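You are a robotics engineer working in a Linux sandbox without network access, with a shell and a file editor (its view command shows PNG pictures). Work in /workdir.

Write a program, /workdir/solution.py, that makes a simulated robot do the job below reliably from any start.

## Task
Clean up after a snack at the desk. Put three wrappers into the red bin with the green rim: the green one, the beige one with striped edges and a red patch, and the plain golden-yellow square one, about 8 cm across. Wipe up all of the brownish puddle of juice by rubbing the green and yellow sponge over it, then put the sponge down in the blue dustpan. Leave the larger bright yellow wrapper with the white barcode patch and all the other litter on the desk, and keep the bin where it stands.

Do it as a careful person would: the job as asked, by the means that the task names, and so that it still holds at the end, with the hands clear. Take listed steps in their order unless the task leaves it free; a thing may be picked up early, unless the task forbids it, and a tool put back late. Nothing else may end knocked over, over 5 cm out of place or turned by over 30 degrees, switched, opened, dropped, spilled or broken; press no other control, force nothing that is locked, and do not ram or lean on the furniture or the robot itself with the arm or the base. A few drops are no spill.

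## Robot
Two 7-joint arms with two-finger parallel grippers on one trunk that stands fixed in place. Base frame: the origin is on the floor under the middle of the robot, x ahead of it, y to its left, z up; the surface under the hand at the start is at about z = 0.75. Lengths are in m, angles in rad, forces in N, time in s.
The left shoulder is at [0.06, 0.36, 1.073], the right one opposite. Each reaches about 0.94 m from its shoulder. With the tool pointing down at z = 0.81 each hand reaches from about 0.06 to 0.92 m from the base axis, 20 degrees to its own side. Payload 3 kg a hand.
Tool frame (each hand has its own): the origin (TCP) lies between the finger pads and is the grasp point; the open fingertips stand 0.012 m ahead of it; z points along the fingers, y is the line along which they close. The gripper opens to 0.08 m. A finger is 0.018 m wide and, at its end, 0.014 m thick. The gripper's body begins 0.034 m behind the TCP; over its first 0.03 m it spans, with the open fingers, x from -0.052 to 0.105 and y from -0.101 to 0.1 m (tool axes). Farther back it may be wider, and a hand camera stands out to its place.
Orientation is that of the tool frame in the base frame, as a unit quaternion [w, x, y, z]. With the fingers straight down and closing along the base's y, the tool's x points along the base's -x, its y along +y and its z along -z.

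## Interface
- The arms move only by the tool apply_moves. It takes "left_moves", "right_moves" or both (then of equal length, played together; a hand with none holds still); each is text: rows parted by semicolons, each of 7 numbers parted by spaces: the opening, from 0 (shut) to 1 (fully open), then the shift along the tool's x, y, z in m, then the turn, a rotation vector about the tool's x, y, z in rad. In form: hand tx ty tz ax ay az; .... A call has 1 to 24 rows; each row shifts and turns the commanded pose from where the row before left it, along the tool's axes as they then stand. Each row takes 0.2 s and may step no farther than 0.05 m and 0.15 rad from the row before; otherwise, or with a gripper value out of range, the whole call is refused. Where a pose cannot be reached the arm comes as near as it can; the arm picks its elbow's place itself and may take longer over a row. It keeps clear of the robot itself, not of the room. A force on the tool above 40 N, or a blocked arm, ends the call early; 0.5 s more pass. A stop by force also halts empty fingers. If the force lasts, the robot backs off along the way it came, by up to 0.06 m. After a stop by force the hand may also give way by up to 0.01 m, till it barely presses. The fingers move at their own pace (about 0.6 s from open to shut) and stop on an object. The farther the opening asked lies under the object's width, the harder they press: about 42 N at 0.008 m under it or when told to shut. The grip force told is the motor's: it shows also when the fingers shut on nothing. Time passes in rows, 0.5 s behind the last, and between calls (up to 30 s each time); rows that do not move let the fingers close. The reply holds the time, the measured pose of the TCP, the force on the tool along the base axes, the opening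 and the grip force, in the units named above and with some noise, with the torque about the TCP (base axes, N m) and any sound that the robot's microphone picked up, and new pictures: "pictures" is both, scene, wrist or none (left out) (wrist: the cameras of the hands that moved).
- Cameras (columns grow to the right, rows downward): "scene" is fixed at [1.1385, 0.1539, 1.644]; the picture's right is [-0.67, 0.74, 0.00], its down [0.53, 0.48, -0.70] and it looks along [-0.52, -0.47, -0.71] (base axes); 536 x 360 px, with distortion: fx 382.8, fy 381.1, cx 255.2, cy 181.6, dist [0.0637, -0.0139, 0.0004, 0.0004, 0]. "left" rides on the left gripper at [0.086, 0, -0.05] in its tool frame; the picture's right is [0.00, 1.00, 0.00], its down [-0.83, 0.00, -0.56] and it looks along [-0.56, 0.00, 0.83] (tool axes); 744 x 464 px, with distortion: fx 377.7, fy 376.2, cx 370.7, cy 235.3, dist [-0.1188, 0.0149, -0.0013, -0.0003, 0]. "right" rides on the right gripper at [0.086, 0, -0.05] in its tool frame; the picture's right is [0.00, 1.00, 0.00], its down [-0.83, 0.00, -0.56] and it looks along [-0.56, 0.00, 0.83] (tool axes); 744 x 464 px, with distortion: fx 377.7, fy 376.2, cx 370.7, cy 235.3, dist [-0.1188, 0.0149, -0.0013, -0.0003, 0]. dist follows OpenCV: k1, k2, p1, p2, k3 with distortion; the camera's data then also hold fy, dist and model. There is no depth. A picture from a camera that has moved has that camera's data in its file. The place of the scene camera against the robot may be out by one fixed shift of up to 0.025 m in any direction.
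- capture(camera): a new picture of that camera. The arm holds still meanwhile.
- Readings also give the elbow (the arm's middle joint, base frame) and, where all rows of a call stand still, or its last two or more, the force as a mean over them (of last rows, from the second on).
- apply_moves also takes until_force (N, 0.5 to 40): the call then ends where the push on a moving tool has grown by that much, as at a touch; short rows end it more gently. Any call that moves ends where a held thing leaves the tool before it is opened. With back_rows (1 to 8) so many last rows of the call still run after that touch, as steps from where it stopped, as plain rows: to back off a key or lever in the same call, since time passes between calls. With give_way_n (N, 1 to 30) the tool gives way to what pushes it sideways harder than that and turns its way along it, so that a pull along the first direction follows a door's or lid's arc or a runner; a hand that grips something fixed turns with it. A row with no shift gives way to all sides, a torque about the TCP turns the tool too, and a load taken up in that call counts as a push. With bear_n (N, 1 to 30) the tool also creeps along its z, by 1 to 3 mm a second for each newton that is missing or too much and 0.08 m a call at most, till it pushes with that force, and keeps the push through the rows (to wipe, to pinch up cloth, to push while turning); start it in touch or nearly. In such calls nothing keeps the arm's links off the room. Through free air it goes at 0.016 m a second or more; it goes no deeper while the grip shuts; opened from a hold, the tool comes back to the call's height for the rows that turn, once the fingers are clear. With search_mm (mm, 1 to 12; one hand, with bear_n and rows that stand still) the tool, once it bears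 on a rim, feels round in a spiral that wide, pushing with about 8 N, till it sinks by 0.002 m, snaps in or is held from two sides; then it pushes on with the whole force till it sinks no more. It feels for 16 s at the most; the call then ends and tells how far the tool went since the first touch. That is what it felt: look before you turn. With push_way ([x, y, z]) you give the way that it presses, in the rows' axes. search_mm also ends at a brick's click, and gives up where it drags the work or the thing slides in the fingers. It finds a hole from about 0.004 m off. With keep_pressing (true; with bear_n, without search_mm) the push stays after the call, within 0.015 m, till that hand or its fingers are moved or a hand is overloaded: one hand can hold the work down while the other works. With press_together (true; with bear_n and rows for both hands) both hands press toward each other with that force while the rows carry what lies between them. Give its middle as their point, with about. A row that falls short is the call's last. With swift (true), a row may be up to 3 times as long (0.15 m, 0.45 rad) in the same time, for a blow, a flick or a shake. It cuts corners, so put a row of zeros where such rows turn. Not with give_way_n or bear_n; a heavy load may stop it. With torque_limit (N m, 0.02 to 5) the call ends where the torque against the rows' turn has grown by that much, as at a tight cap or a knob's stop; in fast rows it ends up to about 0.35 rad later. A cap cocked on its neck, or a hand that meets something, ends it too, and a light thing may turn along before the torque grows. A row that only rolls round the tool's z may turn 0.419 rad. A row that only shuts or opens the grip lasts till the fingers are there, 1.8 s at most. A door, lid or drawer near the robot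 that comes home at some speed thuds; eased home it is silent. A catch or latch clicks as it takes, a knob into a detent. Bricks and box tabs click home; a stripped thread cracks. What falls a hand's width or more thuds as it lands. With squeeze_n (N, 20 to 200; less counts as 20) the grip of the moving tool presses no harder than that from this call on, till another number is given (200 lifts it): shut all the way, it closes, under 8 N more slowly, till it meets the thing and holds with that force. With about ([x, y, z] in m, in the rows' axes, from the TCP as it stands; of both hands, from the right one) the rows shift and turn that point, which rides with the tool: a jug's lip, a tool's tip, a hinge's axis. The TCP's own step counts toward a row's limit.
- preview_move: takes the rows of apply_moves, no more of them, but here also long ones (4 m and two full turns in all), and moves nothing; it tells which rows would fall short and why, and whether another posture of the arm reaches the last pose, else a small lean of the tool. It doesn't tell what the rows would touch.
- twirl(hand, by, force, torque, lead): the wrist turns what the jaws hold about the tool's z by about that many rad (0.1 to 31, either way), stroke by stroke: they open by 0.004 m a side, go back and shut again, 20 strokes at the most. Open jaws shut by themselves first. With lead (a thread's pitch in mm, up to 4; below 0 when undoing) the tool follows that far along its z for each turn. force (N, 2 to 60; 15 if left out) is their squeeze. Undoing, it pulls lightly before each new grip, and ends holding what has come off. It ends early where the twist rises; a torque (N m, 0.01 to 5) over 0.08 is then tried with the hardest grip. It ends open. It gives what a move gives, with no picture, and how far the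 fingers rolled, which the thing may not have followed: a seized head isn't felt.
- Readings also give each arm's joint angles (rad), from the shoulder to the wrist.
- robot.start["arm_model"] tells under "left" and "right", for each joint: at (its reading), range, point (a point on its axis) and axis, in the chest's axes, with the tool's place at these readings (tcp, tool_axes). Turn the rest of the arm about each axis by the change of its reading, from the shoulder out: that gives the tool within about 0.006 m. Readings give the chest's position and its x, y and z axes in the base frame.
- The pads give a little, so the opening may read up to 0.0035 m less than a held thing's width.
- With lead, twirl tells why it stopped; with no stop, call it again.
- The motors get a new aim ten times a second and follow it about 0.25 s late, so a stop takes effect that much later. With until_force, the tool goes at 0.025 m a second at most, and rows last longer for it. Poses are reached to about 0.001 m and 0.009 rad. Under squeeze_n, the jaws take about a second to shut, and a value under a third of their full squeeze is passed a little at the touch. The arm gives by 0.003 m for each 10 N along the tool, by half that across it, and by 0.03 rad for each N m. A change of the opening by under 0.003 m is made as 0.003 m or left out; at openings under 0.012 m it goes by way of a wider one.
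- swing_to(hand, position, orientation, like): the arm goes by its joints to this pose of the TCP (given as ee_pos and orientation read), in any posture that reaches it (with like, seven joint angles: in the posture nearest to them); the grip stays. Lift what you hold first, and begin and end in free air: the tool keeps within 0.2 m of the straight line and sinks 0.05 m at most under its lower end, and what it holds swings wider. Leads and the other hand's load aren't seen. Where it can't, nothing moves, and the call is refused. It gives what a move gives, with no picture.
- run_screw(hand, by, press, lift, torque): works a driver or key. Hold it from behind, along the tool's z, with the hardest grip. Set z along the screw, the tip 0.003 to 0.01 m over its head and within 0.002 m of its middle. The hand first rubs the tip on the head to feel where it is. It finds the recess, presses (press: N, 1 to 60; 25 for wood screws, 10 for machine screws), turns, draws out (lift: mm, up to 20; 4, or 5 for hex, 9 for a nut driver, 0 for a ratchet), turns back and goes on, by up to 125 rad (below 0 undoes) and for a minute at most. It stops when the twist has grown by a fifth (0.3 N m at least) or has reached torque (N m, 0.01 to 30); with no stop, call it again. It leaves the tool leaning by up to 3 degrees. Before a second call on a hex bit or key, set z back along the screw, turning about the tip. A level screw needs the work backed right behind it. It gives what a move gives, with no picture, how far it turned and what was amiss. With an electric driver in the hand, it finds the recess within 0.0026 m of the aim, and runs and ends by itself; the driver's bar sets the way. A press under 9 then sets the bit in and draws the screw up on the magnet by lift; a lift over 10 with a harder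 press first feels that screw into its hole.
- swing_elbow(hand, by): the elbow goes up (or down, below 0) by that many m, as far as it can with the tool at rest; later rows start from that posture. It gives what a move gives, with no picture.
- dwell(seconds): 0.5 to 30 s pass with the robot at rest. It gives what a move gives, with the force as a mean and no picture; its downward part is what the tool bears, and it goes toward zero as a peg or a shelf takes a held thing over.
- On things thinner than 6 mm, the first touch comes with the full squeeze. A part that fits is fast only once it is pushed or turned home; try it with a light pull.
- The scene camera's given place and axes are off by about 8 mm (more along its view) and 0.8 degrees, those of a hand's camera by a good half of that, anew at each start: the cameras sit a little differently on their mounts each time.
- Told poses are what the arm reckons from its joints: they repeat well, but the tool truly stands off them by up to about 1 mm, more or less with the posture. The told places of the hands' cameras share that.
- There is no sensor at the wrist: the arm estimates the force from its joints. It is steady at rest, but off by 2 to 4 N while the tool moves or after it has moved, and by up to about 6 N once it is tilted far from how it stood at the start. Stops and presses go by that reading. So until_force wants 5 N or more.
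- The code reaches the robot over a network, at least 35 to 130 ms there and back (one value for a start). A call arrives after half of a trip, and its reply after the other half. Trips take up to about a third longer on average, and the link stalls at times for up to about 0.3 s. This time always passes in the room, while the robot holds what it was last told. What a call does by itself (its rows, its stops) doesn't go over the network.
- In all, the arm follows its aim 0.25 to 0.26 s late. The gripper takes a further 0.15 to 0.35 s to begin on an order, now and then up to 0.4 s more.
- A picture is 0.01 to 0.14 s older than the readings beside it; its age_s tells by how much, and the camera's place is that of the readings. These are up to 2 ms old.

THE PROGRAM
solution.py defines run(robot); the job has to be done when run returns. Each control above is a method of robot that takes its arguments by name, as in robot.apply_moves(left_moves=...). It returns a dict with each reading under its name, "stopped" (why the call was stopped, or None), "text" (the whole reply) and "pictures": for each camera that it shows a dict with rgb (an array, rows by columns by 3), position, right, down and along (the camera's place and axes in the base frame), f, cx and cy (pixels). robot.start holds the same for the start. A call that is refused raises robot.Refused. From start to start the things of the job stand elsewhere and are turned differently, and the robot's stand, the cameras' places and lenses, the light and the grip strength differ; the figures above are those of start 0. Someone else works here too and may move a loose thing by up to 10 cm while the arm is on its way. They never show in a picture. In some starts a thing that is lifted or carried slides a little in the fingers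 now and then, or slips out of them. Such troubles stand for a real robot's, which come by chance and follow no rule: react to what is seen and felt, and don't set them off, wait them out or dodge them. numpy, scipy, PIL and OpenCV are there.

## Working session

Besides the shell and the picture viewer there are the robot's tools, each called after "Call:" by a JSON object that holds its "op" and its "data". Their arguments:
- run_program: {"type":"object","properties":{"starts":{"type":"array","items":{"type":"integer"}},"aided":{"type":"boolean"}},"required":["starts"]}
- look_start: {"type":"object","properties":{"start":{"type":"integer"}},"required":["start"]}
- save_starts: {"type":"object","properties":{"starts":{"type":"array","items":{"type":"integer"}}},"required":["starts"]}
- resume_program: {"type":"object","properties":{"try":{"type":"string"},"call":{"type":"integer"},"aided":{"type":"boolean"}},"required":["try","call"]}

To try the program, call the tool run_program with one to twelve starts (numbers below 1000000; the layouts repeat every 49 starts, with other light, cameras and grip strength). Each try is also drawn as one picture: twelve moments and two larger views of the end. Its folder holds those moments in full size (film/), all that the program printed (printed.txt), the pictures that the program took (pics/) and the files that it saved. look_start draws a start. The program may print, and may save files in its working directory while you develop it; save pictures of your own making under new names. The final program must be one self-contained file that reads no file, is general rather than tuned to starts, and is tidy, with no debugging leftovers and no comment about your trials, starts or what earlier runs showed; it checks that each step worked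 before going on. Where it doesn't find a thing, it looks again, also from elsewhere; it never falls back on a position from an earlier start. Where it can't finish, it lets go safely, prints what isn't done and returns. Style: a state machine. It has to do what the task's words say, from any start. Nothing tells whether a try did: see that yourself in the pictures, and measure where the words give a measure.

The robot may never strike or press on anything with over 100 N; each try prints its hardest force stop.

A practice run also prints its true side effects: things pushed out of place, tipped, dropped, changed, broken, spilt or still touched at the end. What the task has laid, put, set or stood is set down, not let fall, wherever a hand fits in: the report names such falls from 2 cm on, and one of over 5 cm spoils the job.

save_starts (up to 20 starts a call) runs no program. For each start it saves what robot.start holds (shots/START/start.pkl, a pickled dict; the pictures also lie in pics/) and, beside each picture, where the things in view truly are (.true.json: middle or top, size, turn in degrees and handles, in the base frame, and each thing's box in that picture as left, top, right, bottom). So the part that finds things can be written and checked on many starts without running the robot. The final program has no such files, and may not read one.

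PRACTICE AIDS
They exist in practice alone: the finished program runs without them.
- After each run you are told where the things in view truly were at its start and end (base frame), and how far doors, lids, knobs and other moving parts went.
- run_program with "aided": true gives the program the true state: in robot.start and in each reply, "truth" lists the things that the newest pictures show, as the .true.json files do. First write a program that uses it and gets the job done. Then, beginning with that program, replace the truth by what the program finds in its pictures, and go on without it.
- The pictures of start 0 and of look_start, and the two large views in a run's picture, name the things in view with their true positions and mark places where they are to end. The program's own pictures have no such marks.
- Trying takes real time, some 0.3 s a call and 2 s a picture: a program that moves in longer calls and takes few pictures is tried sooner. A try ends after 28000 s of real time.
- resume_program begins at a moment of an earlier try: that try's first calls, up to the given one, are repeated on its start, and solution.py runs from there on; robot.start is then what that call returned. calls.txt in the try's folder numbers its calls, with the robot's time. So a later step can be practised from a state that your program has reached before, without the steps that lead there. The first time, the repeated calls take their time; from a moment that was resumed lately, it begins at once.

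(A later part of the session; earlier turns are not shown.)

```bash
cd /workdir/dev; cat p6_job.py
```

```text
# ---------------------------------------------------------------------------------------- job

# The colours by which each wrapper shows in the bin.
WRAPPERS = {"green wrapper": [GREEN], "beige wrapper": [BEIGE, TEAL, PALE],
            "golden wrapper": [YELLOW, BROWN]}
JOBS = {**{name: f"the {name} is not in the bin" for name in WRAPPERS},
        "puddle": "the puddle is not wiped up", "sponge": "the sponge is not in the dustpan"}
# The places to search, as x, y and how far off the vertical to look at them.
SEARCH_PLACES = [(0.50, -0.10, 0.0), (0.90, 0.00, 0.5), (0.80, -0.55, 0.3),
                 (0.70, 0.25, 0.2), (0.40, -0.50, 0.0), (0.35, 0.15, 0.0)]
SIDES = (0.0, 0.6, -0.6)
SLANT_PAST_WRAPPER = 0.29
SLANT_PAST_SPONGE = 0.21
SLANT_BESIDE_SPONGE = 0.38
FIRM_GRIP = 5.5
REGRIP_AFTER = 2
MOST_SETBACKS = 7


class State(Enum):
    START = auto()
    SURVEY = auto()
    CHOOSE = auto()
    PINCH_WRAPPER = auto()
    DISCARD_WRAPPER = auto()
    CHECK_BIN = auto()
    TAKE_SPONGE = auto()
    WIPE = auto()
    CHECK_PUDDLE = auto()
    STOW_SPONGE = auto()
    CHECK_DUSTPAN = auto()
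    SET_ASIDE = auto()
    RECOVER = auto()
    FINISH = auto()
    DONE = auto()


class Cleanup:
    """The state machine. Each state is the method of its name, which returns the next state."""

    def __init__(self, robot):
        self.robot = robot
        self.arms = [Arm(robot, "right"), Arm(robot, "left")]
        self.arm = self.taker = self.arms[1]
        self.scene = Scene()
        self.job, self.done, self.setbacks = None, set(), Counter()
        self.last_places = {}
        self.in_bin, self.in_bin_before = None, {}
        self.grip = self.stain = None

    def run(self):
        state = State.START
        while state is not State.DONE:
            try:
                state = getattr(self, state.name.lower())()
            except (Trouble, self.robot.Refused) as trouble:
                print(f"{state.name}: {trouble}")
                self.setbacks[self.job] += 1
                state = self.after_trouble(state, trouble)
        for job, complaint in JOBS.items():
            if job not in self.done:
                print(f"Not done: {complaint}.")

    def after_trouble(self, state, trouble):
        if self.setbacks[self.job] > 2 * MOST_SETBACKS:
            return State.DONE if state is State.FINISH else State.FINISH
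        stuck = isinstance(trouble, OutOfReach) and self.arm.load is not None
        return State.SET_ASIDE if stuck and state is not State.SET_ASIDE else State.RECOVER

    # Choosing an arm and moving it.

    def other(self, arm):
        return self.arms[arm is self.arms[0]]

    def nearer_arm(self, place):
        return min(self.arms, key=lambda arm: level_distance(place, arm.kinematics.shoulder))

    def best_arm(self, planner, preferred):
        """The preferred arm with its plan, unless the other arm's plan is much better."""
        plan = planner(preferred)
        if plan.cost > 4:
            alternative = planner(self.other(preferred))
            if alternative.cost + 4 < plan.cost:
                return self.other(preferred), alternative
        return preferred, plan

    def travel(self, pose):
        """Goes to a pose; where that fails, once more with the wrist righted or from higher up."""
        arm, berth = self.arm, travelling(self.arm, self.scene, 0.03)
        try:
            arm.travel(pose, berth)
        except OutOfReach:
            if arm.flipped():
                arm.unflip()
            else:
                arm.travel(fit_pose(plan_hover(arm, self.scene, arm.pose)), berth)
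            arm.travel(pose, berth)

    def use(self, arm):
        """Only one arm is out over the desk at a time."""
        if arm is not self.arm:
            self.travel(self.arm.rest)
            self.arm = arm

    def go(self, plan, above=0.0):
        self.travel(raised(fit_pose(plan), above))

    def hover_over(self, plan, watched=None):
        """Goes over the planned pose, with the elbow up if the arm will have little room there."""
        self.go(plan_hover(self.arm, self.scene, fit_pose(plan), watched))
        postures, _ = self.arm.kinematics.solve(plan.pose[None])
        if link_clearance(postures, obstacles(self.scene))[0] < 0.05:
            self.arm.raise_elbow()

    def carry_to(self, plan):
        """Brings the load from above to a hop over the planned pose."""
        self.hover_over(plan)
        self.go(plan, above=HOP)

    # Looking.

    def look(self):
        arm = self.arm
        width = float(arm.read("gripper_width"))
        return self.scene.take_in(arm.side, arm.picture(), width, arm.load)

    def look_at(self, place, reach, side=0.0, **how):
        """Looks at a place, over or beside any load, after each setback from another side."""
        load = self.arm.load
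        if load is None:
            if level_distance(place, self.arm.kinematics.shoulder) > 0.95:
                self.use(self.nearer_arm(place))
        elif load.name in WRAPPERS:
            how["slant"] = SLANT_PAST_WRAPPER
        elif slant_of(load.outline()).min() > SLANT_PAST_SPONGE + 0.1:
            how["slant"] = SLANT_PAST_SPONGE
        else:
            how.update(slant=SLANT_BESIDE_SPONGE, beside=-0.6 if side > 0 else 0.6)
        swerve = side + SIDES[self.setbacks[self.job] % len(SIDES)]
        self.go(plan_look(self.arm, self.scene, place, reach, swerve=swerve, **how))
        return self.look()

    def forget(self, name, place=None):
        thing = self.scene.things.pop(name, None)
        if place is not None or thing is not None:
            self.last_places[name] = at_height(thing.centre if place is None else place, DESK)

    def search(self, name):
        """The thing as last seen. If it is not known, looks where it was, then everywhere."""
        views = [(np.array([x, y, DESK]), 0.5, 0.0, tilt) for x, y, tilt in SEARCH_PLACES]
        if name in self.last_places:
            views[:0] = [(self.last_places[name], 0.36, side, 0.0) for side in (0.0, -0.8)]
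        for place, reach, side, tilt in views:
            if name not in self.scene.things:
                with suppress(OutOfReach):
                    self.look_at(place, reach, side, tilt=tilt)
        return self.scene.things.get(name)

    def find(self, name):
        if self.search(name) is None:
            raise Trouble(f"the {name} is nowhere to be seen")
        return self.scene.things[name]

    def inspect(self, name, reach):
        """A fresh, close sighting of a thing."""
        for side in SIDES:
            if name not in self.last_places:
                self.find(name)
            self.forget(name)
            _, seen = self.look_at(self.last_places[name], reach, side)
            if name in seen and seen[name].whole:
                break
        return self.find(name)

    def confirm(self, name, reach):
        """Looks past the load whether a thing still stands where it was seen."""
        for side, more in zip(SIDES, (0.0, 0.08, 0.12)):
            if name in self.look_at(self.find(name).centre, reach + more, side)[1]:
                return
        raise OutOfReach(f"the {name} cannot be seen past the {self.arm.load.name}")

    def strays(self):
        """The wrappers that were thought to be in the bin and have been seen on the desk since."""
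        return self.done & WRAPPERS.keys() & self.scene.things.keys()

    def in_dustpan(self, sponge):
        return pan_overhang(self.find("dustpan"), sponge.centre, sponge.yaw, sponge.half) < 0.012

    def look_into_bin(self, side=0.0):
        view, _ = self.look_at(at_height(self.find("bin").centre, DESK + 0.12), 0.36, side)
        return bin_contents(view, self.find("bin").centre)

    # Handling.

    def approach(self, name, planner):
        """Hovers over a thing till a last look shows it where it was thought to be."""
        for _ in range(4):
            thing = self.find(name)
            arm, plan = self.best_arm(lambda arm: planner(arm, thing), self.taker)
            if plan.cost >= UNFIT:
                self.forget(name)
                raise Trouble(f"the {name} is out of reach")
            self.use(arm)
            self.hover_over(plan, thing.centre)
            self.forget(name)
            _, seen = self.look()
            if name in seen and level_distance(seen[name].centre, thing.centre) < 0.03:
                plan = planner(arm, seen[name])
                self.go(plan, above=HOP)
                return seen[name], plan
        raise Trouble(f"the {name} does not stay in sight")

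    def lift(self, load):
        self.forget(load.name)
        if not self.arm.holds():
            raise Trouble(f"the fingers missed the {load.name}")
        self.arm.load = load
        self.arm.hop(HOP)

    def put_down(self, plan, opening):
        """Lowers the load till it rests, lets go and leaves it."""
        self.carry_to(plan)
        if self.arm.touch_down(plan.pose, beyond=0.003) > 0.015:
            raise Trouble(f"the {self.arm.load.name} met something on its way down")
        self.forget(self.arm.load.name, self.arm.pose)
        self.arm.let_go(opening)
        self.arm.hop(HOP + 0.003)
        self.arm.opening = FULL_OPENING

    # The states.

    def start(self):
        """Reads the first pictures and makes room for the right arm."""
        for arm in self.arms:
            self.scene.take_in(arm.side, self.robot.start["pictures"][arm.side], FULL_OPENING)
        self.use(self.arms[0])
        return State.SURVEY

    def survey(self):
        """Looks at the bin and at what stands around and behind it."""
        self.look_at(self.find("bin").centre + 0.15 * heading(0.3), 0.5, tilt=0.7)
        if self.in_bin is None:
            self.in_bin = self.look_into_bin()
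        self.search("dustpan")
        return State.CHOOSE

    def choose(self):
        """Takes the first job that is still open."""
        load = self.arm.load
        if self.stain is None and load is None:
            self.done -= self.strays()
        waiting = [job for job in JOBS
                   if job not in self.done and self.setbacks[job] < MOST_SETBACKS]
        if not waiting:
            return State.FINISH if load is None else State.SET_ASIDE
        self.job = waiting[0]
        if load is None:
            return State.PINCH_WRAPPER if self.job in WRAPPERS else State.TAKE_SPONGE
        if load.name in WRAPPERS:
            return State.DISCARD_WRAPPER if load.name == self.job else State.SET_ASIDE
        return State.WIPE if self.job == "puddle" else State.STOW_SPONGE

    def pinch_wrapper(self):
        """Presses both fingertips on the desk and gathers the wrapper between them."""
        if self.search(self.job) is None:
            return State.CHECK_BIN
        self.taker = self.nearer_arm(self.find("bin").centre)
        wrapper, plan = self.approach(self.job,
                                      lambda arm, thing: plan_pinch(arm, self.scene, thing))
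        if self.arm.touch_down(plan.pose, beyond=0.012) > 0.012:
            raise Trouble("the fingers met something on their way down")
        self.arm.set_fingers(0.0, bear_n=4, squeeze_n=20)
        if self.arm.read("gripper_width") > 0.012:
            raise Trouble("the fingers shut on something thick")
        middle = self.arm.rotation.T @ (wrapper.centre - self.arm.pose[:3])
        self.lift(Load(self.job, 0.7 * middle + [0, 0, 0.018], np.eye(3),
                       np.array([0.05, 0.04, 0.022]), give=0.012))
        return State.DISCARD_WRAPPER

    def discard_wrapper(self):
        """Lets the wrapper go inside the bin's mouth."""
        self.confirm("bin", 0.24)
        plan = plan_drop(self.arm, self.scene, self.arm.load.centre)
        self.go(plan, above=0.08)
        if self.arm.touch_down(plan.pose, beyond=0.0, force=12) > 0.01:
            raise Trouble("the hand met something over the bin")
        self.last_places[self.job] = at_height(plan.pose, DESK)
        felt = self.arm.holds()
        self.arm.let_go()
        self.arm.hop(0.06)
        if not felt:
            raise Trouble(f"the {self.job} may have been lost on the way")
        return State.CHECK_BIN

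    def check_bin(self):
        """The wrapper is in the bin if its colours show there or clearly more red is covered.

        What lay there before looks different from another side, so such a view must show more.
        """
        before = self.in_bin_before.setdefault(self.job, self.in_bin)
        for side in SIDES:
            contents = self.look_into_bin(side)
            if self.job in self.scene.things:
                raise Trouble(f"the {self.job} lies beside the bin")
            fuller = covered(contents) > (2.0 if side else 1.4) * covered(before) + 0.00003
            if fuller or (contents - before)[WRAPPERS[self.job]].sum() > 0.0001:
                self.in_bin = contents
                self.done.add(self.job)
                return State.CHOOSE
        raise Trouble(f"the {self.job} does not show in the bin")

    def take_sponge(self):
        """Grips the sponge in a way that will also let it be laid into the dustpan."""
        pan = self.inspect("dustpan", 0.38)
        if self.job == "puddle" and self.stain is None:
            self.inspect("puddle", 0.36)
            if self.strays():
                return State.CHOOSE
        if self.job == "sponge" and self.in_dustpan(self.find("sponge")):
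            return State.CHECK_DUSTPAN
        half = self.find("sponge").half
        self.taker = self.nearer_arm(pan.centre)
        stows = [plan_stow(self.taker, self.scene, half, lean, GRIP_OFFSETS) for lean in GRIP_LEANS]
        sponge, plan = self.approach(
            "sponge", lambda arm, thing: plan_sponge_grip(arm, self.scene, thing, stows))
        if self.arm.touch_down(plan.pose, beyond=0.0) > 0.005:
            raise Trouble("the fingers met something on their way down")
        self.arm.set_fingers(1.05 * sponge.half[1], squeeze_n=200)
        self.grip = SpongeGrip(sponge.half, plan.values["lean"], plan.values["offset"])
        self.lift(self.grip.load())
        if self.setbacks[self.job] < 2 and not self.arm.presses(FIRM_GRIP):
            self.arm.touch_down(plan.pose, beyond=0.0)
            self.arm.let_go()
            raise Trouble("the sponge is badly gripped")
        return State.CHOOSE

    def wipe(self):
        """Rubs in ovals with the sponge a little squashed, the fingertips clear of the desk."""
        stain = self.stain = self.find("puddle")
        plan = plan_wipe(self.arm, self.scene, stain, self.grip)
        self.carry_to(plan)
        squash = 0.005 if self.setbacks[self.job] else 0.003
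        if self.arm.touch_down(plan.pose, beyond=squash, force=12) > 0.012:
            raise Trouble("the sponge met something on its way down")
        yaw, angles = plan.pose[3], np.linspace(0, 4 * np.pi, MOST_ROWS + 1)[1:]
        radii = wiping_radii(stain, yaw, self.grip.half)
        middle = raised(plan.pose, max(self.arm.pose[2] - plan.pose[2] - 0.002, -squash))
        for way in (1, -1, 1, -1):
            path = np.tile(middle, (MOST_ROWS, 1))
            path[:, :3] += along(yaw, radii[0] * np.cos(angles), way * radii[1] * np.sin(angles))
            self.arm.follow(path)
        self.arm.hop(HOP)
        return State.CHECK_PUDDLE

    def check_puddle(self):
        """Whatever film is left where the puddle was becomes the stain to wipe next."""
        stain = self.stain
        film, unseen = np.zeros_like(stain.mask), stain.mask
        for side in SIDES:
            view, _ = self.look_at(at_height(CHART[unseen].mean(axis=0), DESK), 0.19, side)
            more_film, hidden = juice_left(view, self.scene.desk_chart(view), stain)
            film, unseen = film | more_film, unseen & hidden
            if unseen.sum() < 0.1 * stain.mask.sum():
                break
        else:
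            raise Trouble("the puddle's place cannot be seen")
        if film.any():
            middle = at_height(CHART[film].mean(axis=0), DESK)
            self.scene.things["puddle"] = Sighting(middle, 0.0, mask=film)
            raise Trouble("some juice is left")
        self.forget("puddle")
        self.done.add("puddle")
        return State.CHOOSE

    def stow_sponge(self):
        """Sets the sponge down on the dustpan's floor."""
        if self.arm is not self.taker:
            return State.SET_ASIDE
        self.confirm("dustpan", 0.3)
        half, lean, offset = self.grip.half, self.grip.lean, self.grip.offset
        self.put_down(plan_stow(self.arm, self.scene, half, lean, (offset, offset)),
                      2 * half[1] + 0.012)
        return State.CHECK_DUSTPAN

    def check_dustpan(self):
        if not self.in_dustpan(self.inspect("sponge", 0.34)):
            raise Trouble("the sponge is not within the dustpan")
        self.done.add("sponge")
        return State.CHOOSE

    def set_aside(self):
        """Lays the load on bare desk, to be taken anew by the arm that suits the next step."""
        self.setbacks[self.job] += 1
        grip = self.grip if self.arm.load.name == "sponge" else None
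        self.put_down(plan_set_aside(self.arm, self.scene, self.taker, grip), FULL_OPENING)
        return State.SURVEY

    def recover(self):
        """Backs off upwards. An empty hand opens and looks about; a load may be gripped anew."""
        if self.arm.load is None:
            self.arm.let_go()
        with suppress(OutOfReach):
            self.arm.hop(headroom(self.arm, self.scene))
        if self.arm.load is None:
            return State.SURVEY
        return State.SET_ASIDE if self.setbacks[self.job] == REGRIP_AFTER else State.CHOOSE

    def finish(self):
        """Leaves the hands empty and clear of the desk."""
        if self.arm.load is not None:
            with suppress(Trouble):
                self.set_aside()
            self.arm.let_go()
        self.travel(self.arm.rest)
        return State.DONE


def run(robot):
    Cleanup(robot).run()
```

```bash
cd /workdir/dev; cat p1_base.py; cat p4_plan.py
```

```text
"""Cleans up a desk: three wrappers into the bin, the juice wiped up, the sponge into the dustpan.

The hand cameras find the things by colour and shape. Each pose of the hand is chosen among
many for reach and for clearance from what stands about. A state machine runs the steps, checks
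each one by touch and by sight, and repeats what did not work.
"""
from collections import Counter
from contextlib import suppress
from dataclasses import dataclass, field
from enum import Enum, auto

import cv2
import numpy as np
from scipy import ndimage, optimize
from scipy.spatial import distance
from scipy.spatial.transform import Rotation

# Lengths are in m, angles in rad, forces in N.
DESK = 0.75
UP = np.array([0.0, 0.0, 1.0])
RANDOM = np.random.default_rng(0)

FINGERS_DOWN = np.diag([-1.0, 1.0, -1.0])
FULL_OPENING = 0.08
FINGERTIP = 0.012
WRIST_BEHIND_TCP = 0.207
WRIST_RANGE = 0.80
CAMERA_PLACE = np.array([0.086, 0.0, -0.05])
CAMERA_SLANT = 0.598
# The outline of the white side of a fully open finger, as y and z in the tool frame.
FINGER_OUTLINE = [(0.0395, -0.0123), (0.0493, -0.0026), (0.0493, 0.0117), (0.0540, 0.0117),
                  (0.0540, -0.0011), (0.0645, -0.0180)]
FINGER_SIDE = 0.009

BIN_TOP = DESK + 0.202
BIN_MOUTH = 0.090
BIN_RIM = 0.112
SPONGE_HALF = np.array([0.046, 0.031, 0.016])
CAP_HEIGHT = DESK + 0.244
RAIL_TOP = DESK + 0.130

# The dustpan's own frame: the origin is the middle of its floor, x runs towards the handle.
PAN_HALF = np.array([0.069, 0.084])
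PAN_FLOOR = 0.003
PAN_WALL = 0.055
PAN_LIP = 0.022
PAN_HANDLE = 0.106


# ---------------------------------------------------------------------------------- geometry

def heading(angle):
    """Level unit vectors at these angles from the base's x."""
    return np.stack([np.cos(angle), np.sin(angle), np.zeros_like(angle)], axis=-1)


def along(angle, ahead, aside=0.0):
    """Level vectors given by their parts along a bearing and to the left of it."""
    return (heading(angle) * np.asarray(ahead)[..., None]
            + heading(angle + np.pi / 2) * np.asarray(aside)[..., None])


def bearing(vector):
    return np.arctan2(vector[..., 1], vector[..., 0])


def wrapped(angle, period=2 * np.pi):
    return (angle + period / 2) % period - period / 2


def turned(vector):
    return Rotation.from_rotvec(vector).as_matrix()


def at_height(point, z):
    return np.array([point[0], point[1], z])


def level_distance(a, b):
    return np.linalg.norm(np.asarray(a)[..., :2] - np.asarray(b)[..., :2], axis=-1)


def poses(position, yaw, ahead=0.0, aside=0.0):
    """Poses of the hand as x, y, z, yaw and a level vector for its lean.

    At zero lean the fingers point down and the camera faces `yaw`. The fingertips lean `ahead`
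    along that bearing and `aside` to the left of it.
    """
    yaw = np.asarray(yaw, float)
    lean = along(yaw, ahead, aside)[..., :2]
    position = np.broadcast_to(position, yaw.shape + (3,))
    return np.concatenate([position, yaw[..., None], lean], axis=-1)


def tool_axes(pose):
    tilt = turned(np.stack([pose[..., 5], -pose[..., 4], 0 * pose[..., 3]], axis=-1))
    return tilt @ turned(UP * pose[..., 3:4]) @ FINGERS_DOWN


def carrying(pose, point, place):
    """The poses shifted so that a point of the tool frame comes to lie at `place`."""
    offset = (tool_axes(pose) @ np.asarray(point)[..., None])[..., 0]
    return np.concatenate([place - offset, pose[..., 3:]], axis=-1)


def slant_of(points):
    """How far off the fingers' line the hand's camera sees points of the tool frame."""
    sight = points - CAMERA_PLACE
    return np.arctan2(-sight[..., 0], sight[..., 2])


def raised(pose, by):
    return pose + [0, 0, by, 0, 0, 0]


def combinations(*choices):
    return [grid.ravel() for grid in np.meshgrid(*choices, indexing="ij")]


def ring(centre, radius, z, spacing=0.015):
    angles = np.linspace(0, 2 * np.pi, int(2 * np.pi * radius / spacing) + 4, endpoint=False)
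    return at_height(centre, z) + radius * heading(angles)


def chain(*points, spacing=0.008):
    """Points along the straight lines from each of the given points to the next."""
    return np.vstack([np.linspace(a, b, int(np.linalg.norm(np.subtract(b, a)) / spacing) + 2)
                      for a, b in zip(points, points[1:])])


def corners(low, high):
    return np.stack(combinations(*zip(low, high)), axis=1)


# ----------------------------------------------------------------------------------- planning

UNFIT = 100.0
LEAST_CLEARANCE = 0.003
PASSING_CLEARANCE = 0.010
HOP = 0.025
SPONGE_GRIP_DEPTH = 0.006


class Trouble(Exception):
    """A step did not work out."""


class OutOfReach(Trouble):
    """The arm has no clear pose or way to where it should go."""


@dataclass
class Plan:
    pose: np.ndarray
    cost: float
    values: dict


def fit_pose(plan):
    if plan.cost >= UNFIT:
        raise OutOfReach("no pose is both clear and in reach")
    return plan.pose


def placed(points, thing):
    """Points of a thing's own frame in the base frame; heights stay as they are."""
    return points @ turned(UP * thing.yaw).T + at_height(thing.centre, 0.0)


def surface_points(name, thing):
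    """Points on the outside of a thing that the arms have to keep off."""
    if name == "bin":
        wall = [(0.073 + 0.13 * h, DESK + h) for h in np.arange(0.02, 0.17, 0.024)]
        rim = [(BIN_RIM, BIN_TOP - 0.026), (BIN_RIM - 0.002, BIN_TOP - 0.007),
               (BIN_RIM - 0.012, BIN_TOP), (BIN_MOUTH, BIN_TOP - 0.007)]
        return np.vstack([ring(thing.centre, radius, z) for radius, z in wall + rim])
    if name == "tumbler":
        wall = [(0.06, z) for z in np.arange(DESK + 0.04, CAP_HEIGHT + 0.01, 0.028)]
        return np.vstack([ring(thing.centre, radius, z, 0.02)
                          for radius, z in wall + [(0.035, CAP_HEIGHT + 0.04)]])
    if name == "rail":
        profile = [(0, -0.07), (0, -0.035), *np.linspace((0, 0), (0.12, 0.22), 7)]
        bars = [chain((x, -0.6, z), (x, 0.6, z), spacing=0.02) for x, z in profile]
        return placed(np.vstack(bars) + RAIL_TOP * UP, thing)
    if name == "dustpan":
        (x, y), walls = PAN_HALF, []
        for top in (DESK + PAN_WALL, DESK + PAN_WALL / 2):
            walls.append(chain((-x, -y, DESK), (x - 0.028, -y, top), (x, -y, top), (x, y, top),
                               (x - 0.028, y, top), (-x, y, DESK)))
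        top = DESK + PAN_WALL - 0.003
        handle = [chain((x, side, top), (x + PAN_HANDLE, side, top)) for side in (-0.008, 0.008)]
        return placed(np.vstack(walls + handle), thing)
    if name == "sponge":
        x, y, top = thing.half * [1, 1, 2] + DESK * UP
        return placed(chain((x, y, top), (-x, y, top), (-x, -y, top), (x, -y, top), (x, y, top)),
                      thing)
    if name == "large wrapper":
        edge = CHART[thing.mask & ~shrunk(thing.mask, CELL)][::4]
        return np.column_stack([edge, np.full(len(edge), DESK + 0.012)])
    return np.zeros((0, 3))


def obstacles(scene, but=None):
    return np.vstack([np.zeros((0, 3))] + [surface_points(name, thing)
                                           for name, thing in scene.things.items() if name != but])


def crowding(clearance, margin):
    """The cost of coming nearer to something than the margin."""
    return 3 * np.maximum(1 - clearance / margin, 0) ** 2


def unfit(excess):
    """A prohibitive cost wherever a bound is exceeded, sloping back towards that bound."""
    return np.where(excess > 0, UNFIT * (1 + 10 * excess), 0)


def covers(mask, places):
    cells = np.round((places[..., :2] - CHART_ORIGIN) / CELL).astype(int)
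    cells = np.clip(cells, 0, np.array(mask.shape) - 1)
    return mask[cells[..., 0], cells[..., 1]]


def strain(arm, postures, shortfall):
    """The cost of joints near their limits, of poses out of reach and of a wrist that may flip.

    A wrist that is nearly straight may flip when the hand leans out of the arm's plane.
    """
    angles, kinematics = postures.angles, arm.kinematics
    slack = np.minimum(angles - kinematics.low, kinematics.high - angles)
    across = heading(bearing(postures.joints[:, 5] - kinematics.shoulder) + np.pi / 2)
    sideways = (postures.rotation[:, :, 2] * across).sum(axis=1)
    return (0.2 * crowding(slack, 0.3).sum(axis=1) + unfit(shortfall - 0.0015)
            + 60 * np.maximum(0.45 - angles[:, 5], 0) * sideways ** 2)


@dataclass
class Berth:
    """The room that a hand wants from the points, also when it is `hop` higher."""
    points: np.ndarray
    margin: float
    opening: float = FULL_OPENING
    load: Load = None
    hop: float = 0.0

    def clearance(self, pose, postures=None):
        least = hand_clearance(pose, self.opening, self.points)
        if self.hop:
            above = hand_clearance(raised(pose, self.hop), self.opening, self.points)
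            least = np.minimum(least, above)
        if self.load is not None:
            least = np.minimum(least, self.load.clearance(pose, self.points) + self.load.give)
        if postures is not None:
            least = np.minimum(least, link_clearance(postures, self.points))
        return least


def travelling(arm, scene, margin):
    """The berth of a hand as it is now, with whatever it holds."""
    return Berth(obstacles(scene, but=arm.load and arm.load.name), margin, arm.opening, arm.load)


def headroom(arm, scene):
    """How far, up to a little over a hop, the hand can rise without nearing what is above it."""
    rises, points = np.linspace(0, HOP + 0.005, 7), obstacles(scene, but="sponge")
    pose = np.array([raised(arm.pose, rise) for rise in rises])
    clearance = hand_clearance(pose, arm.opening, points[points[:, 2] > arm.pose[2] + 0.02])
    clear = clearance >= min(clearance[0] - 0.001, LEAST_CLEARANCE)
    return rises[np.logical_and.accumulate(clear)].max()


def best_pose(arm, place, describe, berth, **ranges):
    """Searches the hand's yaw and the named ranges for the cheapest clear pose in reach.

    `describe(yaw, **values)` gives the poses and what they cost for the purpose at hand.
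    """
    low, high = np.array([(arm.kinematics.low[6], arm.kinematics.high[6]), *ranges.values()]).T
    scale = (high - low) * np.r_[0.4, np.ones(len(ranges))]
    tried = RANDOM.uniform(low, high, (1500, len(low)))
    tried[::2, 1:] = (tried[::2, 1:] + (low + high)[1:]) / 3
    for spread in (0.12, 0.07, 0.04, 0.02, 0.0):
        values = dict(zip(ranges, tried[:, 1:].T))
        pose, cost = describe(arm.kinematics.yaw_at(place, tried[:, 0]), **values)
        postures, shortfall = arm.kinematics.solve(pose)
        clearance = berth.clearance(pose, postures)
        cost = (cost + crowding(clearance, berth.margin) + unfit(LEAST_CLEARANCE - clearance)
                + strain(arm, postures, shortfall) + 0.12 * np.abs(pose[:, 3] - arm.pose[3]))
        elite = np.argsort(cost)[:20]
        offspring = np.tile(tried[elite], (15, 1))
        offspring += RANDOM.normal(0, spread, offspring.shape) * scale
        tried = np.clip(np.vstack([tried[elite], offspring]), low, high)
    best = elite[0]
    return Plan(pose[best], cost[best], {name: value[best] for name, value in values.items()})


def spans(start, end):
    """How far apart two poses are, with turns counted by how far they swing the hand's body."""
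    return np.linalg.norm((end - start) * [1, 1, 1, 0.11, 0.2, 0.2], axis=-1)


def detours(start, goal):
    """Poses beside and above the straight way."""
    offsets = [-0.12, -0.05, 0, 0.05, 0.12]
    share, turn, x, y, rise = combinations([0, 0.5, 1], [0, 1], offsets, offsets,
                                           [0.0, 0.06, 0.09, 0.16, 0.28])
    turn = np.where(share == 0.5, turn, share)
    vias = start + np.column_stack([share] * 3 + [turn] * 3) * (goal - start)
    top = max(start[2], goal[2])
    vias[:, :2] += np.column_stack([x, y])
    vias[:, 2] = np.where(rise > 0, top + rise - 0.06, vias[:, 2])
    bottom, ceiling = min(start[2], goal[2]) - 0.001, max(1.2, top) + 0.001
    return np.unique(vias[(vias[:, 2] > bottom) & (vias[:, 2] < ceiling)], axis=0)


def route(arm, goal, berth):
    """The poses to pass on the way to the goal: straight there, or by one point aside or above."""
    start, ends = arm.pose, np.array([arm.pose, goal])
    postures, end_shortfall = arm.kinematics.solve(ends)
    end_clearance = berth.clearance(ends, postures)

    def judge(vias, samples, with_links):
        """The cost of each way, and by how much it comes nearer to things than it need."""
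        share = np.linspace(0, 1, samples)[:, None]
        pose = np.concatenate([start + share * (vias[:, None] - start),
                               goal + share * (vias[:, None] - goal)], axis=1).reshape(-1, 6)
        postures = None
        shortfall = np.linalg.norm(wrist_of(pose) - arm.kinematics.shoulder, axis=1) - WRIST_RANGE
        if with_links:
            postures, shortfall = arm.kinematics.solve(pose)
        clearance = berth.clearance(pose, postures)
        # Near a tight end the way may be as tight as that end.
        eased = np.min(end_clearance - 0.002
                       + 0.12 * np.maximum(spans(pose[:, None], ends) - 0.02, 0), axis=1)
        faults = (unfit(np.minimum(eased, PASSING_CLEARANCE) - clearance)
                  + unfit(shortfall - max(0.003, end_shortfall[0] + 0.001)))
        crowded = crowding(clearance, berth.margin).reshape(len(vias), 2, samples)
        lengths = np.stack([spans(start, vias), spans(vias, goal)], axis=1)
        climb = np.maximum(vias[:, 2] - ends[:, 2].max(), 0) * (berth.load is not None)
        cost = ((lengths * (1 + 3 * crowded.mean(axis=2))).sum(axis=1) + 3 * climb
                + 0.2 * crowded.max(axis=(1, 2)) + faults.reshape(len(vias), -1).max(axis=1))
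        return cost, np.max(np.minimum(eased, berth.margin) - clearance)

    cost, encroachment = judge(ends.mean(axis=0)[None], 24, True)
    if cost[0] < UNFIT and encroachment <= 0:
        return [goal]
    vias = detours(start, goal)
    for batch in np.split(np.argsort(judge(vias, 7, False)[0]), [25, 75, 150])[:3]:
        cost, _ = judge(vias[batch], 24, True)
        if cost.min() < UNFIT:
            return [vias[batch[cost.argmin()]], goal]
    raise OutOfReach("there is no clear way for the arm")


def plan_look(arm, scene, target, reach, slant=CAMERA_SLANT, beside=0.0, tilt=0.0, swerve=0.0):
    """A pose that shows the target from `tilt` off the vertical.

    The line of sight runs `slant` off the fingers' line and `beside` off the picture's middle.
    """
    berth = travelling(arm, scene, 0.05)
    tall = berth.points[berth.points[:, 2] > target[2] + 0.07]
    sight = reach * np.array([-np.sin(slant), np.tan(beside), np.cos(slant)])

    def describe(yaw, ahead, aside, further):
        pose = carrying(poses(target, yaw, ahead, aside), CAMERA_PLACE + sight * further[:, None],
                        target)
        eye = pose[:, :3] + tool_axes(pose) @ CAMERA_PLACE
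        off = np.arctan2(level_distance(eye, target), eye[:, 2] - target[2])
        facing = yaw - bearing(target - arm.kinematics.shoulder) - swerve
        hidden = crowding(segment_clearance(eye, target + 0 * eye, tall), 0.06)
        return pose, (2 * (off - tilt) ** 2 + aside ** 2 + 0.5 * facing ** 2
                      + 4 * (further - 1) ** 2 + hidden)

    return best_pose(arm, target, describe, berth,
                     ahead=(-0.5, 0.6), aside=(-0.4, 0.4), further=(0.8, 1.3))


def plan_hover(arm, scene, pose, watched=None):
    """A pose a hand's width over this one; a watched place is kept off the picture's top edge."""
    def describe(_, x, y, z):
        hover = pose + np.column_stack([x, y, z, np.zeros((len(x), 3))])
        cost = (x ** 2 + y ** 2 + (z - 0.11) ** 2) / 0.06 ** 2
        if watched is not None:
            above_middle = CAMERA_SLANT - slant_of((watched - hover[:, :3]) @ tool_axes(pose))
            cost += (np.maximum(above_middle - 0.15, 0) / 0.08) ** 2
        return hover, cost

    return best_pose(arm, pose[:3], describe, travelling(arm, scene, 0.03),
                     x=(-0.07, 0.07), y=(-0.07, 0.07), z=(0.08, 0.14))


def plan_pinch(arm, scene, wrapper):
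    """Both fingertips on the desk, on either side of the wrapper or on top of it."""
    inner = shrunk(wrapper.mask, 0.012)
    footing = scene.bare | grown(wrapper.mask, 0.016)

    def describe(yaw, lean, ahead, aside):
        spot = at_height(wrapper.centre, DESK + 0.002) + along(yaw, ahead, aside)
        tips = spot + along(yaw, 0.0, np.array([[-0.06], [-0.045], [0.045], [0.06]]))
        pose = carrying(poses(spot, yaw, lean), [0, 0, FINGERTIP],
                        spot + 0.008 * np.abs(lean)[:, None] * UP)
        return pose, ((lean / 0.35) ** 2 + (ahead / 0.022) ** 2 + (aside / 0.014) ** 2
                      + 0.4 * (~covers(footing, tips)).sum(axis=0) + 5 * ~covers(inner, spot))

    return best_pose(arm, wrapper.centre, describe, Berth(obstacles(scene), 0.025, hop=HOP),
                     lean=(-0.52, 0.52), ahead=(-0.04, 0.04), aside=(-0.03, 0.03))


def plan_drop(arm, scene, held_at):
    """The fingers in the bin's mouth, as low as the hand's body allows."""
    mouth = scene.things["bin"].centre

    def describe(yaw, ahead, aside, x, y, z):
        place = mouth + np.column_stack([x, y, z])
        pose = carrying(poses(mouth, yaw, ahead, aside), held_at, place)
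        return pose, ((ahead ** 2 + aside ** 2) / 0.6 ** 2 + (x ** 2 + y ** 2) / 0.018 ** 2
                      + 25 * (pose[:, 2] - mouth[2] + 0.02))

    return best_pose(arm, mouth, describe, Berth(obstacles(scene), 0.018),
                     ahead=(-0.9, 0.9), aside=(-0.4, 0.4), x=(-0.03, 0.03), y=(-0.03, 0.03),
                     z=(-0.046, 0.04))


@dataclass
class SpongeGrip:
    """The hand leans by `lean` over the level sponge, whose middle is `offset` ahead of the TCP."""
    half: np.ndarray
    lean: float
    offset: float

    def pose(self, place, yaw, tilt=0.0, roll=0.0):
        """The hand's pose when the sponge rests on the level of `place`, its middle over it."""
        height = (2 * self.half[2] - SPONGE_GRIP_DEPTH + self.half[0] * np.abs(tilt)
                  - self.offset * tilt + self.half[1] * np.abs(roll) + 0 * yaw)
        return poses(place - along(yaw, self.offset) + UP * height[..., None], yaw,
                     self.lean + tilt, roll)

    def awkwardness(self):
        return (self.lean / 0.4) ** 2 + (self.offset / 0.022) ** 2

    def load(self):
        axes = tool_axes(poses(UP, 0.0, self.lean)).T
        centre = axes @ [self.offset, 0, SPONGE_GRIP_DEPTH - self.half[2]]
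        return Load("sponge", centre, axes, self.half, give=0.0)


GRIP_LEANS = np.linspace(-0.48, 0.48, 7)
GRIP_OFFSETS = (-0.026, 0.026)


def plan_sponge_grip(arm, scene, sponge, stows):
    """The fingers across the sponge's width; `stows` tell how each of the leans suits the pan."""
    stow_costs = [min(stow.cost, 20) for stow in stows]
    stow_offsets = [stow.values["offset"] for stow in stows]

    def describe(yaw, lean, offset, roll):
        skew = wrapped(yaw - sponge.yaw, np.pi)
        grip = SpongeGrip(sponge.half, lean, offset)
        position = grip.pose(at_height(sponge.centre, DESK), yaw - skew)[:, :3]
        shift = offset - np.interp(lean, GRIP_LEANS, stow_offsets)
        return poses(position, yaw, lean, roll), (
            np.interp(lean, GRIP_LEANS, stow_costs) - min(stow_costs) + (shift / 0.015) ** 2
            + (skew / 0.2) ** 2 + (roll / 0.15) ** 2 + unfit(np.abs(skew) - 0.36))

    berth = Berth(obstacles(scene, but="sponge"), 0.02, hop=HOP)
    return best_pose(arm, sponge.centre, describe, berth,
                     lean=GRIP_LEANS[[0, -1]], offset=GRIP_OFFSETS, roll=(-0.25, 0.25))


def pan_overhang(pan, centre, yaw, half):
    """How far a box with this middle and yaw reaches past the dustpan's walls or its lip."""
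    inside = np.abs((centre - pan.centre) @ turned(UP * pan.yaw))[..., :2]
    cosine, sine = np.abs(np.cos(yaw - pan.yaw)), np.abs(np.sin(yaw - pan.yaw))
    extent = np.stack([half[0] * cosine + half[1] * sine, half[0] * sine + half[1] * cosine], -1)
    return (inside + extent - PAN_HALF).max(axis=-1)


def plan_stow(arm, scene, half, lean, offsets):
    """The sponge on the dustpan's floor, gripped at this lean and within this range of offsets."""
    pan = scene.things["dustpan"]
    berth = Berth(obstacles(scene, but="sponge"), 0.012, 2 * half[1] + 0.012, hop=HOP)
    overhead = berth.points[berth.points[:, 2] > DESK + PAN_WALL + 0.002]

    def describe(yaw, x, y, tilt, roll, offset):
        held = SpongeGrip(half, lean, offset)
        place = placed(np.column_stack([x, y, 0 * x + DESK + PAN_FLOOR]), pan)
        overhang = pan_overhang(pan, place, yaw, half)
        shaft = box_clearance(place, turned(UP * yaw[:, None]),
                              [[-half, half + 0.1 * UP]], overhead)
        return held.pose(place, yaw, tilt, roll), (
            held.awkwardness() + (x ** 2 + y ** 2) / 0.035 ** 2 + (tilt / 0.15) ** 2
            + (roll / 0.12) ** 2 + crowding(-overhang, 0.016) + unfit(overhang + 0.002)
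            + 0.2 * crowding(shaft, 0.012))

    return best_pose(arm, pan.centre, describe, berth, x=(-0.036, 0.036), y=(-0.05, 0.05),
                     tilt=(-0.25, 0.25), roll=(-0.15, 0.15), offset=offsets)


def wiping_radii(stain, yaw, half):
    """The radii of the oval on which the sponge's middle has to go to cover all of a stain."""
    cells = CHART[stain.mask][::5] - stain.centre[:2].astype(np.float32)
    extent = np.stack([np.abs(heading(yaw + turn)[..., :2] @ cells.T).max(axis=-1)
                       for turn in (0, np.pi / 2)], axis=-1)
    return np.maximum(extent + 0.022 - half[:2], 0.018)


def plan_wipe(arm, scene, stain, grip):
    """The sponge on the middle of the stain, turned so that its rounds keep off other things.

    The wrist must not be bent backwards, or it creeps over into a flip during the rounds.
    """
    points = obstacles(scene, but="sponge")
    middle = at_height(stain.centre, DESK)

    def describe(yaw):
        radii = wiping_radii(stain, yaw, grip.half)
        swept = np.min([grip.load().clearance(
            grip.pose(middle + along(yaw, *(radii * heading(angle)[:2]).T), yaw), points)
            for angle in np.arange(8) * np.pi / 4], axis=0)
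        pose = grip.pose(middle, yaw)
        return pose, (crowding(swept, 0.04) + 20 * radii.max(axis=1)
                      + (np.minimum(arm.kinematics.wrist_bend(pose), 0) / 0.06) ** 2)

    return best_pose(arm, middle, describe, Berth(points, 0.05, arm.opening))


def plan_set_aside(arm, scene, taker, grip):
    """The load on bare desk, where the arm that is to take it next reaches well."""
    room = ndimage.distance_transform_edt(scene.bare_now()) * CELL
    berth = Berth(obstacles(scene, but=arm.load.name), 0.05, hop=HOP)
    here, shoulder = arm.pose[:3], taker.kinematics.shoulder

    def describe(yaw, x, y):
        spot = at_height(here, DESK) + np.column_stack([x, y, 0 * x])
        pose = grip.pose(spot, yaw) if grip else poses(spot + 0.025 * UP, yaw)
        askew = wrapped(yaw - bearing(spot - shoulder), np.pi)
        return pose, (2 * np.hypot(x, y) + crowding(covers(room, spot), 0.07) + askew ** 2
                      + unfit(0.02 - covers(room, spot))
                      + (np.maximum(level_distance(spot, shoulder) - 0.6, 0) / 0.1) ** 2)

    return best_pose(arm, here, describe, berth, x=(-0.45, 0.45), y=(-0.45, 0.45))
```

```bash
cd /workdir/dev; cat p9_dev.py; cat build.sh; cat brief.sh; cat ends2.py; cat looks.py; ls /workdir; ls /workdir/tries 2>/dev/null | tail
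```

```text
# ======================= development logging (not part of the final file) =======================
import json as _json, time as _time, traceback as _tb
_log = open('log.txt', 'w')
def _say(*a):
    print(*a, file=_log, flush=True)
_NM = {'bin':'red bin','sponge':'sponge','green wrapper':'pea snack wrapper','golden wrapper':'toffee wrapper','beige wrapper':'cake wrapper','dustpan':'desk dustpan','tumbler':'pink star cap','large wrapper':'wafer wrapper'}
_T = {}; _job = []; _calls = [0]; _now = [0.0]
def _f(v, d=3): return '[' + ' '.join(f'{x:.{d}f}' for x in np.ravel(v)) + ']'
def _truth(rep):
    t = rep.get('truth')
    if t is None: return
    if isinstance(t, dict) and 'things' in t: t = t['things']
    for x in t:
        old = _T.get(x['name'])
        held = _job and any(a.load is not None and _NM[a.load.name] == x['name'] for a in _job[0].arms)
        if old is not None and not held and np.linalg.norm(np.subtract(old['centre'], x['centre'])) > 0.003:
            _say('      TRUTH', x['name'], _f(old['centre']), '->', _f(x['centre']))
        _T[x['name']] = x
class _Robot:
    def __init__(s, r): s.r = r; s.start = r.start; s.Refused = r.Refused; _truth(r.start)
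    def apply_moves(s, **kw):
        _calls[0] += 1
        rep = s.r.apply_moves(**kw); _truth(rep); _now[0] = rep['time']
        side = 'left' if 'left_moves' in kw else 'right'
        job = _job[0]; arm = job.arms[side == 'left']
        old, arm.reading = arm.reading, rep
        pts = travelling(arm, job.scene, 0).points; P = arm.kinematics.forward(arm.read('joint angles'))
        Q, _ = arm.kinematics.solve(arm.pose[None])
        opts = {k: v for k, v in kw.items() if k not in ('pictures', side + '_moves')}
        _say('   #%d t%.1f %s n%d' % (_calls[0], rep['time'], side[0], kw[side + '_moves'].count(';') + 1), _f(arm.pose), 'F', _f(arm.read('ft_force'), 0), 'w%.4f g%.0f' % (arm.read('gripper_width'), arm.read('grasp_force')),
             'clr %.0f/%.0f/%.0f' % tuple(1000 * min(0.099, c[0]) for c in (hand_clearance(arm.pose[None], arm.opening, pts), link_clearance(P, pts), link_clearance(Q, pts))),
             'q', _f(arm.read('joint angles'), 1), opts or '', (rep['stopped'] or '').replace('the force on the tool ','').split('(the read')[0].split('; the comm')[0].replace(' (%s hand)'%side,'').replace('changed by as much as was asked','touch'), *[l for l in rep['text'].split('\n') if 'sound' in l or 'short' in l])
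        arm.reading = old
        return rep
    def capture(s, **kw):
        _calls[0] += 1
        rep = s.r.capture(**kw); _truth(rep); return rep
    def __getattr__(s, name):
        def call(**kw):
            _calls[0] += 1; rep = getattr(s.r, name)(**kw); _say('   #%d' % _calls[0], name, kw, rep.get('stopped'), _f(rep[kw['hand'] + '_ee_pos']), _f(rep[kw['hand'] + '_joint angles'], 1)); return rep
        return call
_take_in = Scene.take_in
def _logged_take_in(self, side, picture, opening, load=None):
    view, seen = _take_in(self, side, picture, opening, load)
    out = ['rail%.3f' % self.things['rail'].centre[0]] if 'rail' in self.things else []
    for n, t in seen.items():
        e = ''
        if _NM.get(n) in _T:
            c = np.array(_T[_NM[n]]['centre'])
            if n == 'dustpan': c = c - 0.05 * heading(np.radians(_T[_NM[n]]['yaw']))
            e = ' e%.0f' % (1000 * level_distance(c, t.centre))
        out.append('%s%s%s%s' % (n.split()[0], _f(t.centre[:2]), e, '' if t.whole else ' part'))
    _say('  LOOK #%d' % _calls[0], side, 'eye', _f(view.eye, 2), '|', ', '.join(out))
    return view, seen
Scene.take_in = _logged_take_in
_bc, _jl = bin_contents, juice_left
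def bin_contents(*a):
    c = _bc(*a); _say('  DEBUG', np.round(c * 1e4, 1).tolist()); return c
def juice_left(view, labels, stain):
    f, h = _jl(view, labels, stain); _say('  DEBUG', (int(f.sum()), int(h.sum()), int(stain.mask.sum()))); return f, h
def _wrap_plan(name):
    f = globals()[name]
    def g(arm, *a, **k):
        t = _time.process_time(); p = f(arm, *a, **k)
        if not (name == 'plan_stow' and a[3][0] != a[3][1]): _say('  %s %s cost %.1f' % (name, arm.side[0], p.cost), _f(p.pose), {k: round(float(v), 3) for k, v in p.values.items()}, '%.1fs' % (_time.process_time() - t))
        return p
    globals()[name] = g
for _n in [n for n in list(globals()) if n.startswith('plan_')]: _wrap_plan(_n)
def _wrap_state(name):
    f = getattr(Cleanup, name)
    def g(self):
        if name != 'choose': _say(name.upper(), self.job, 't%.0f' % _now[0])
        try:
            return f(self)
        except Exception as e:
            _say('!! TROUBLE', name, repr(e)); raise
    setattr(Cleanup, name, g)
for _s in State:
    if _s is not State.DONE: _wrap_state(_s.name.lower())
def run(robot):
    job = Cleanup(_Robot(robot)); _job.append(job)
    job.run()
    print('t=%.0f calls=%d cpu=%.0f' % (_now[0], _calls[0], _time.process_time()))
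#!/bin/bash
cd /workdir
cat dev/p1_base.py dev/p2_see.py dev/p3_kin.py dev/p4_plan.py dev/p5_arm.py dev/p6_job.py > dev/k.py
if [ "$1" = dev ]; then cat dev/k.py dev/p9_dev.py > solution.py; elif [ "$1" = final ]; then cp dev/k.py solution.py; fi
python3 -m py_compile dev/k.py
#!/bin/bash
# usage: brief.sh 019
for s in /workdir/runs/$1_*; do echo "== $(basename $s) L$(( ${s##*start} % 49 )) $(tail -1 $s/printed.txt)"; python3 - $s/log.txt <<'P'
import sys,re
L=open(sys.argv[1]).read().split('\n')
for i,l in enumerate(L):
    if l.startswith('!!'): print('  ',i+1,l[:150])
    elif 'TRUTH' in l and 'ring' not in l:
        v=[float(x) for x in re.findall(r'-?\d+\.\d+',l)]
        d=((v[0]-v[3])**2+(v[1]-v[4])**2)**.5
        if (d>0.025 and v[2]<0.87) or ('wrapper' not in l and 'sponge' not in l) or 'wafer' in l: print('  ',i+1,l.strip()[:110])
    elif 'passed its' in l or 'left the tool' in l and 'squeeze_n' not in l or 'thud' in l and 'n2' not in l: print('  ',i+1,re.sub(r' q \[.*?\]','',l.strip())[:170])
    else:
        m=re.search(r'clr (-?\d+)/(-?\d+)/',l)
        if m and min(int(m[1]),int(m[2]))<0 and not ('0.77' in l and 'w0.0[0-3]' not in l and int(m[1])>-10): print('  ',i+1,re.sub(r' q \[.*?\]','',l.strip())[:130])
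P
done
"""For runs without a log: the last bin look, the last low look (puddle) and the last look."""
import sys,glob,json; sys.path.insert(0,'dev')
import cv2,numpy as np
from mont import montage
ims=[];lab=[]
for r in sorted(glob.glob('runs/%s_*'%sys.argv[1]),key=lambda r:int(r.split('start')[1])):
    F=[f for f in sorted(glob.glob(r+'/pics/*.png')) if '/000_' not in f and 'scene' not in f]
    def red(f):
        im=cv2.imread(f).astype(float)[150:320,290:450]; return np.mean((im[...,2]>1.8*im[...,1])&(im[...,2]>25))
    def eye(f): return json.load(open(f[:-3]+'json'))['position']
    b=[f for f in F if red(f)>0.25 and eye(f)[2]>1.1]; p=[f for f in F if eye(f)[2]<0.99]
    for f,crop in ((b[-1],np.s_[60:360,222:522]),(p[-1],np.s_[0:300,222:522]),(F[-1],np.s_[85:385,222:522])):
        ims.append(np.clip(cv2.imread(f)[crop]*1.25,0,255).astype(np.uint8)); lab.append(r.split('start')[1] if f==b[-1] else '')
montage(ims,'view/a.png',9,0.62,lab)
"""LOOK lines of a run with their picture files and state."""
import glob,re
def looks(run):
    L=open(run+'/log.txt').read().split('\n'); out=[]; state=''
    fs=sorted(f for f in glob.glob(run+'/pics/*.png') if not f.split('/')[-1].startswith('000'))
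    k=0; last=''
    for i,l in enumerate(L):
        if re.match('[A-Z]',l): state=l
        if l.startswith('   #'): last=l
        if l.startswith('  LOOK') and not l.startswith('  LOOK #0 '):
            out.append(dict(file=fs[k],state=state,line=l,n=i+1,move=last)); k+=1
    return out
__pycache__
dev
pics
runs
shots
solution.py
start0
view
```

```bash
cd /workdir; dev/build.sh dev; echo "GRIP_OFFSETS = (-0.026, -0.019)" >> solution.py; tail -3 solution.py; ls runs | tail -3
```

```text
    job.run()
    print('t=%.0f calls=%d cpu=%.0f' % (_now[0], _calls[0], _time.process_time()))
GRIP_OFFSETS = (-0.026, -0.019)
048_start4985
048_start5007
048_start5056
```

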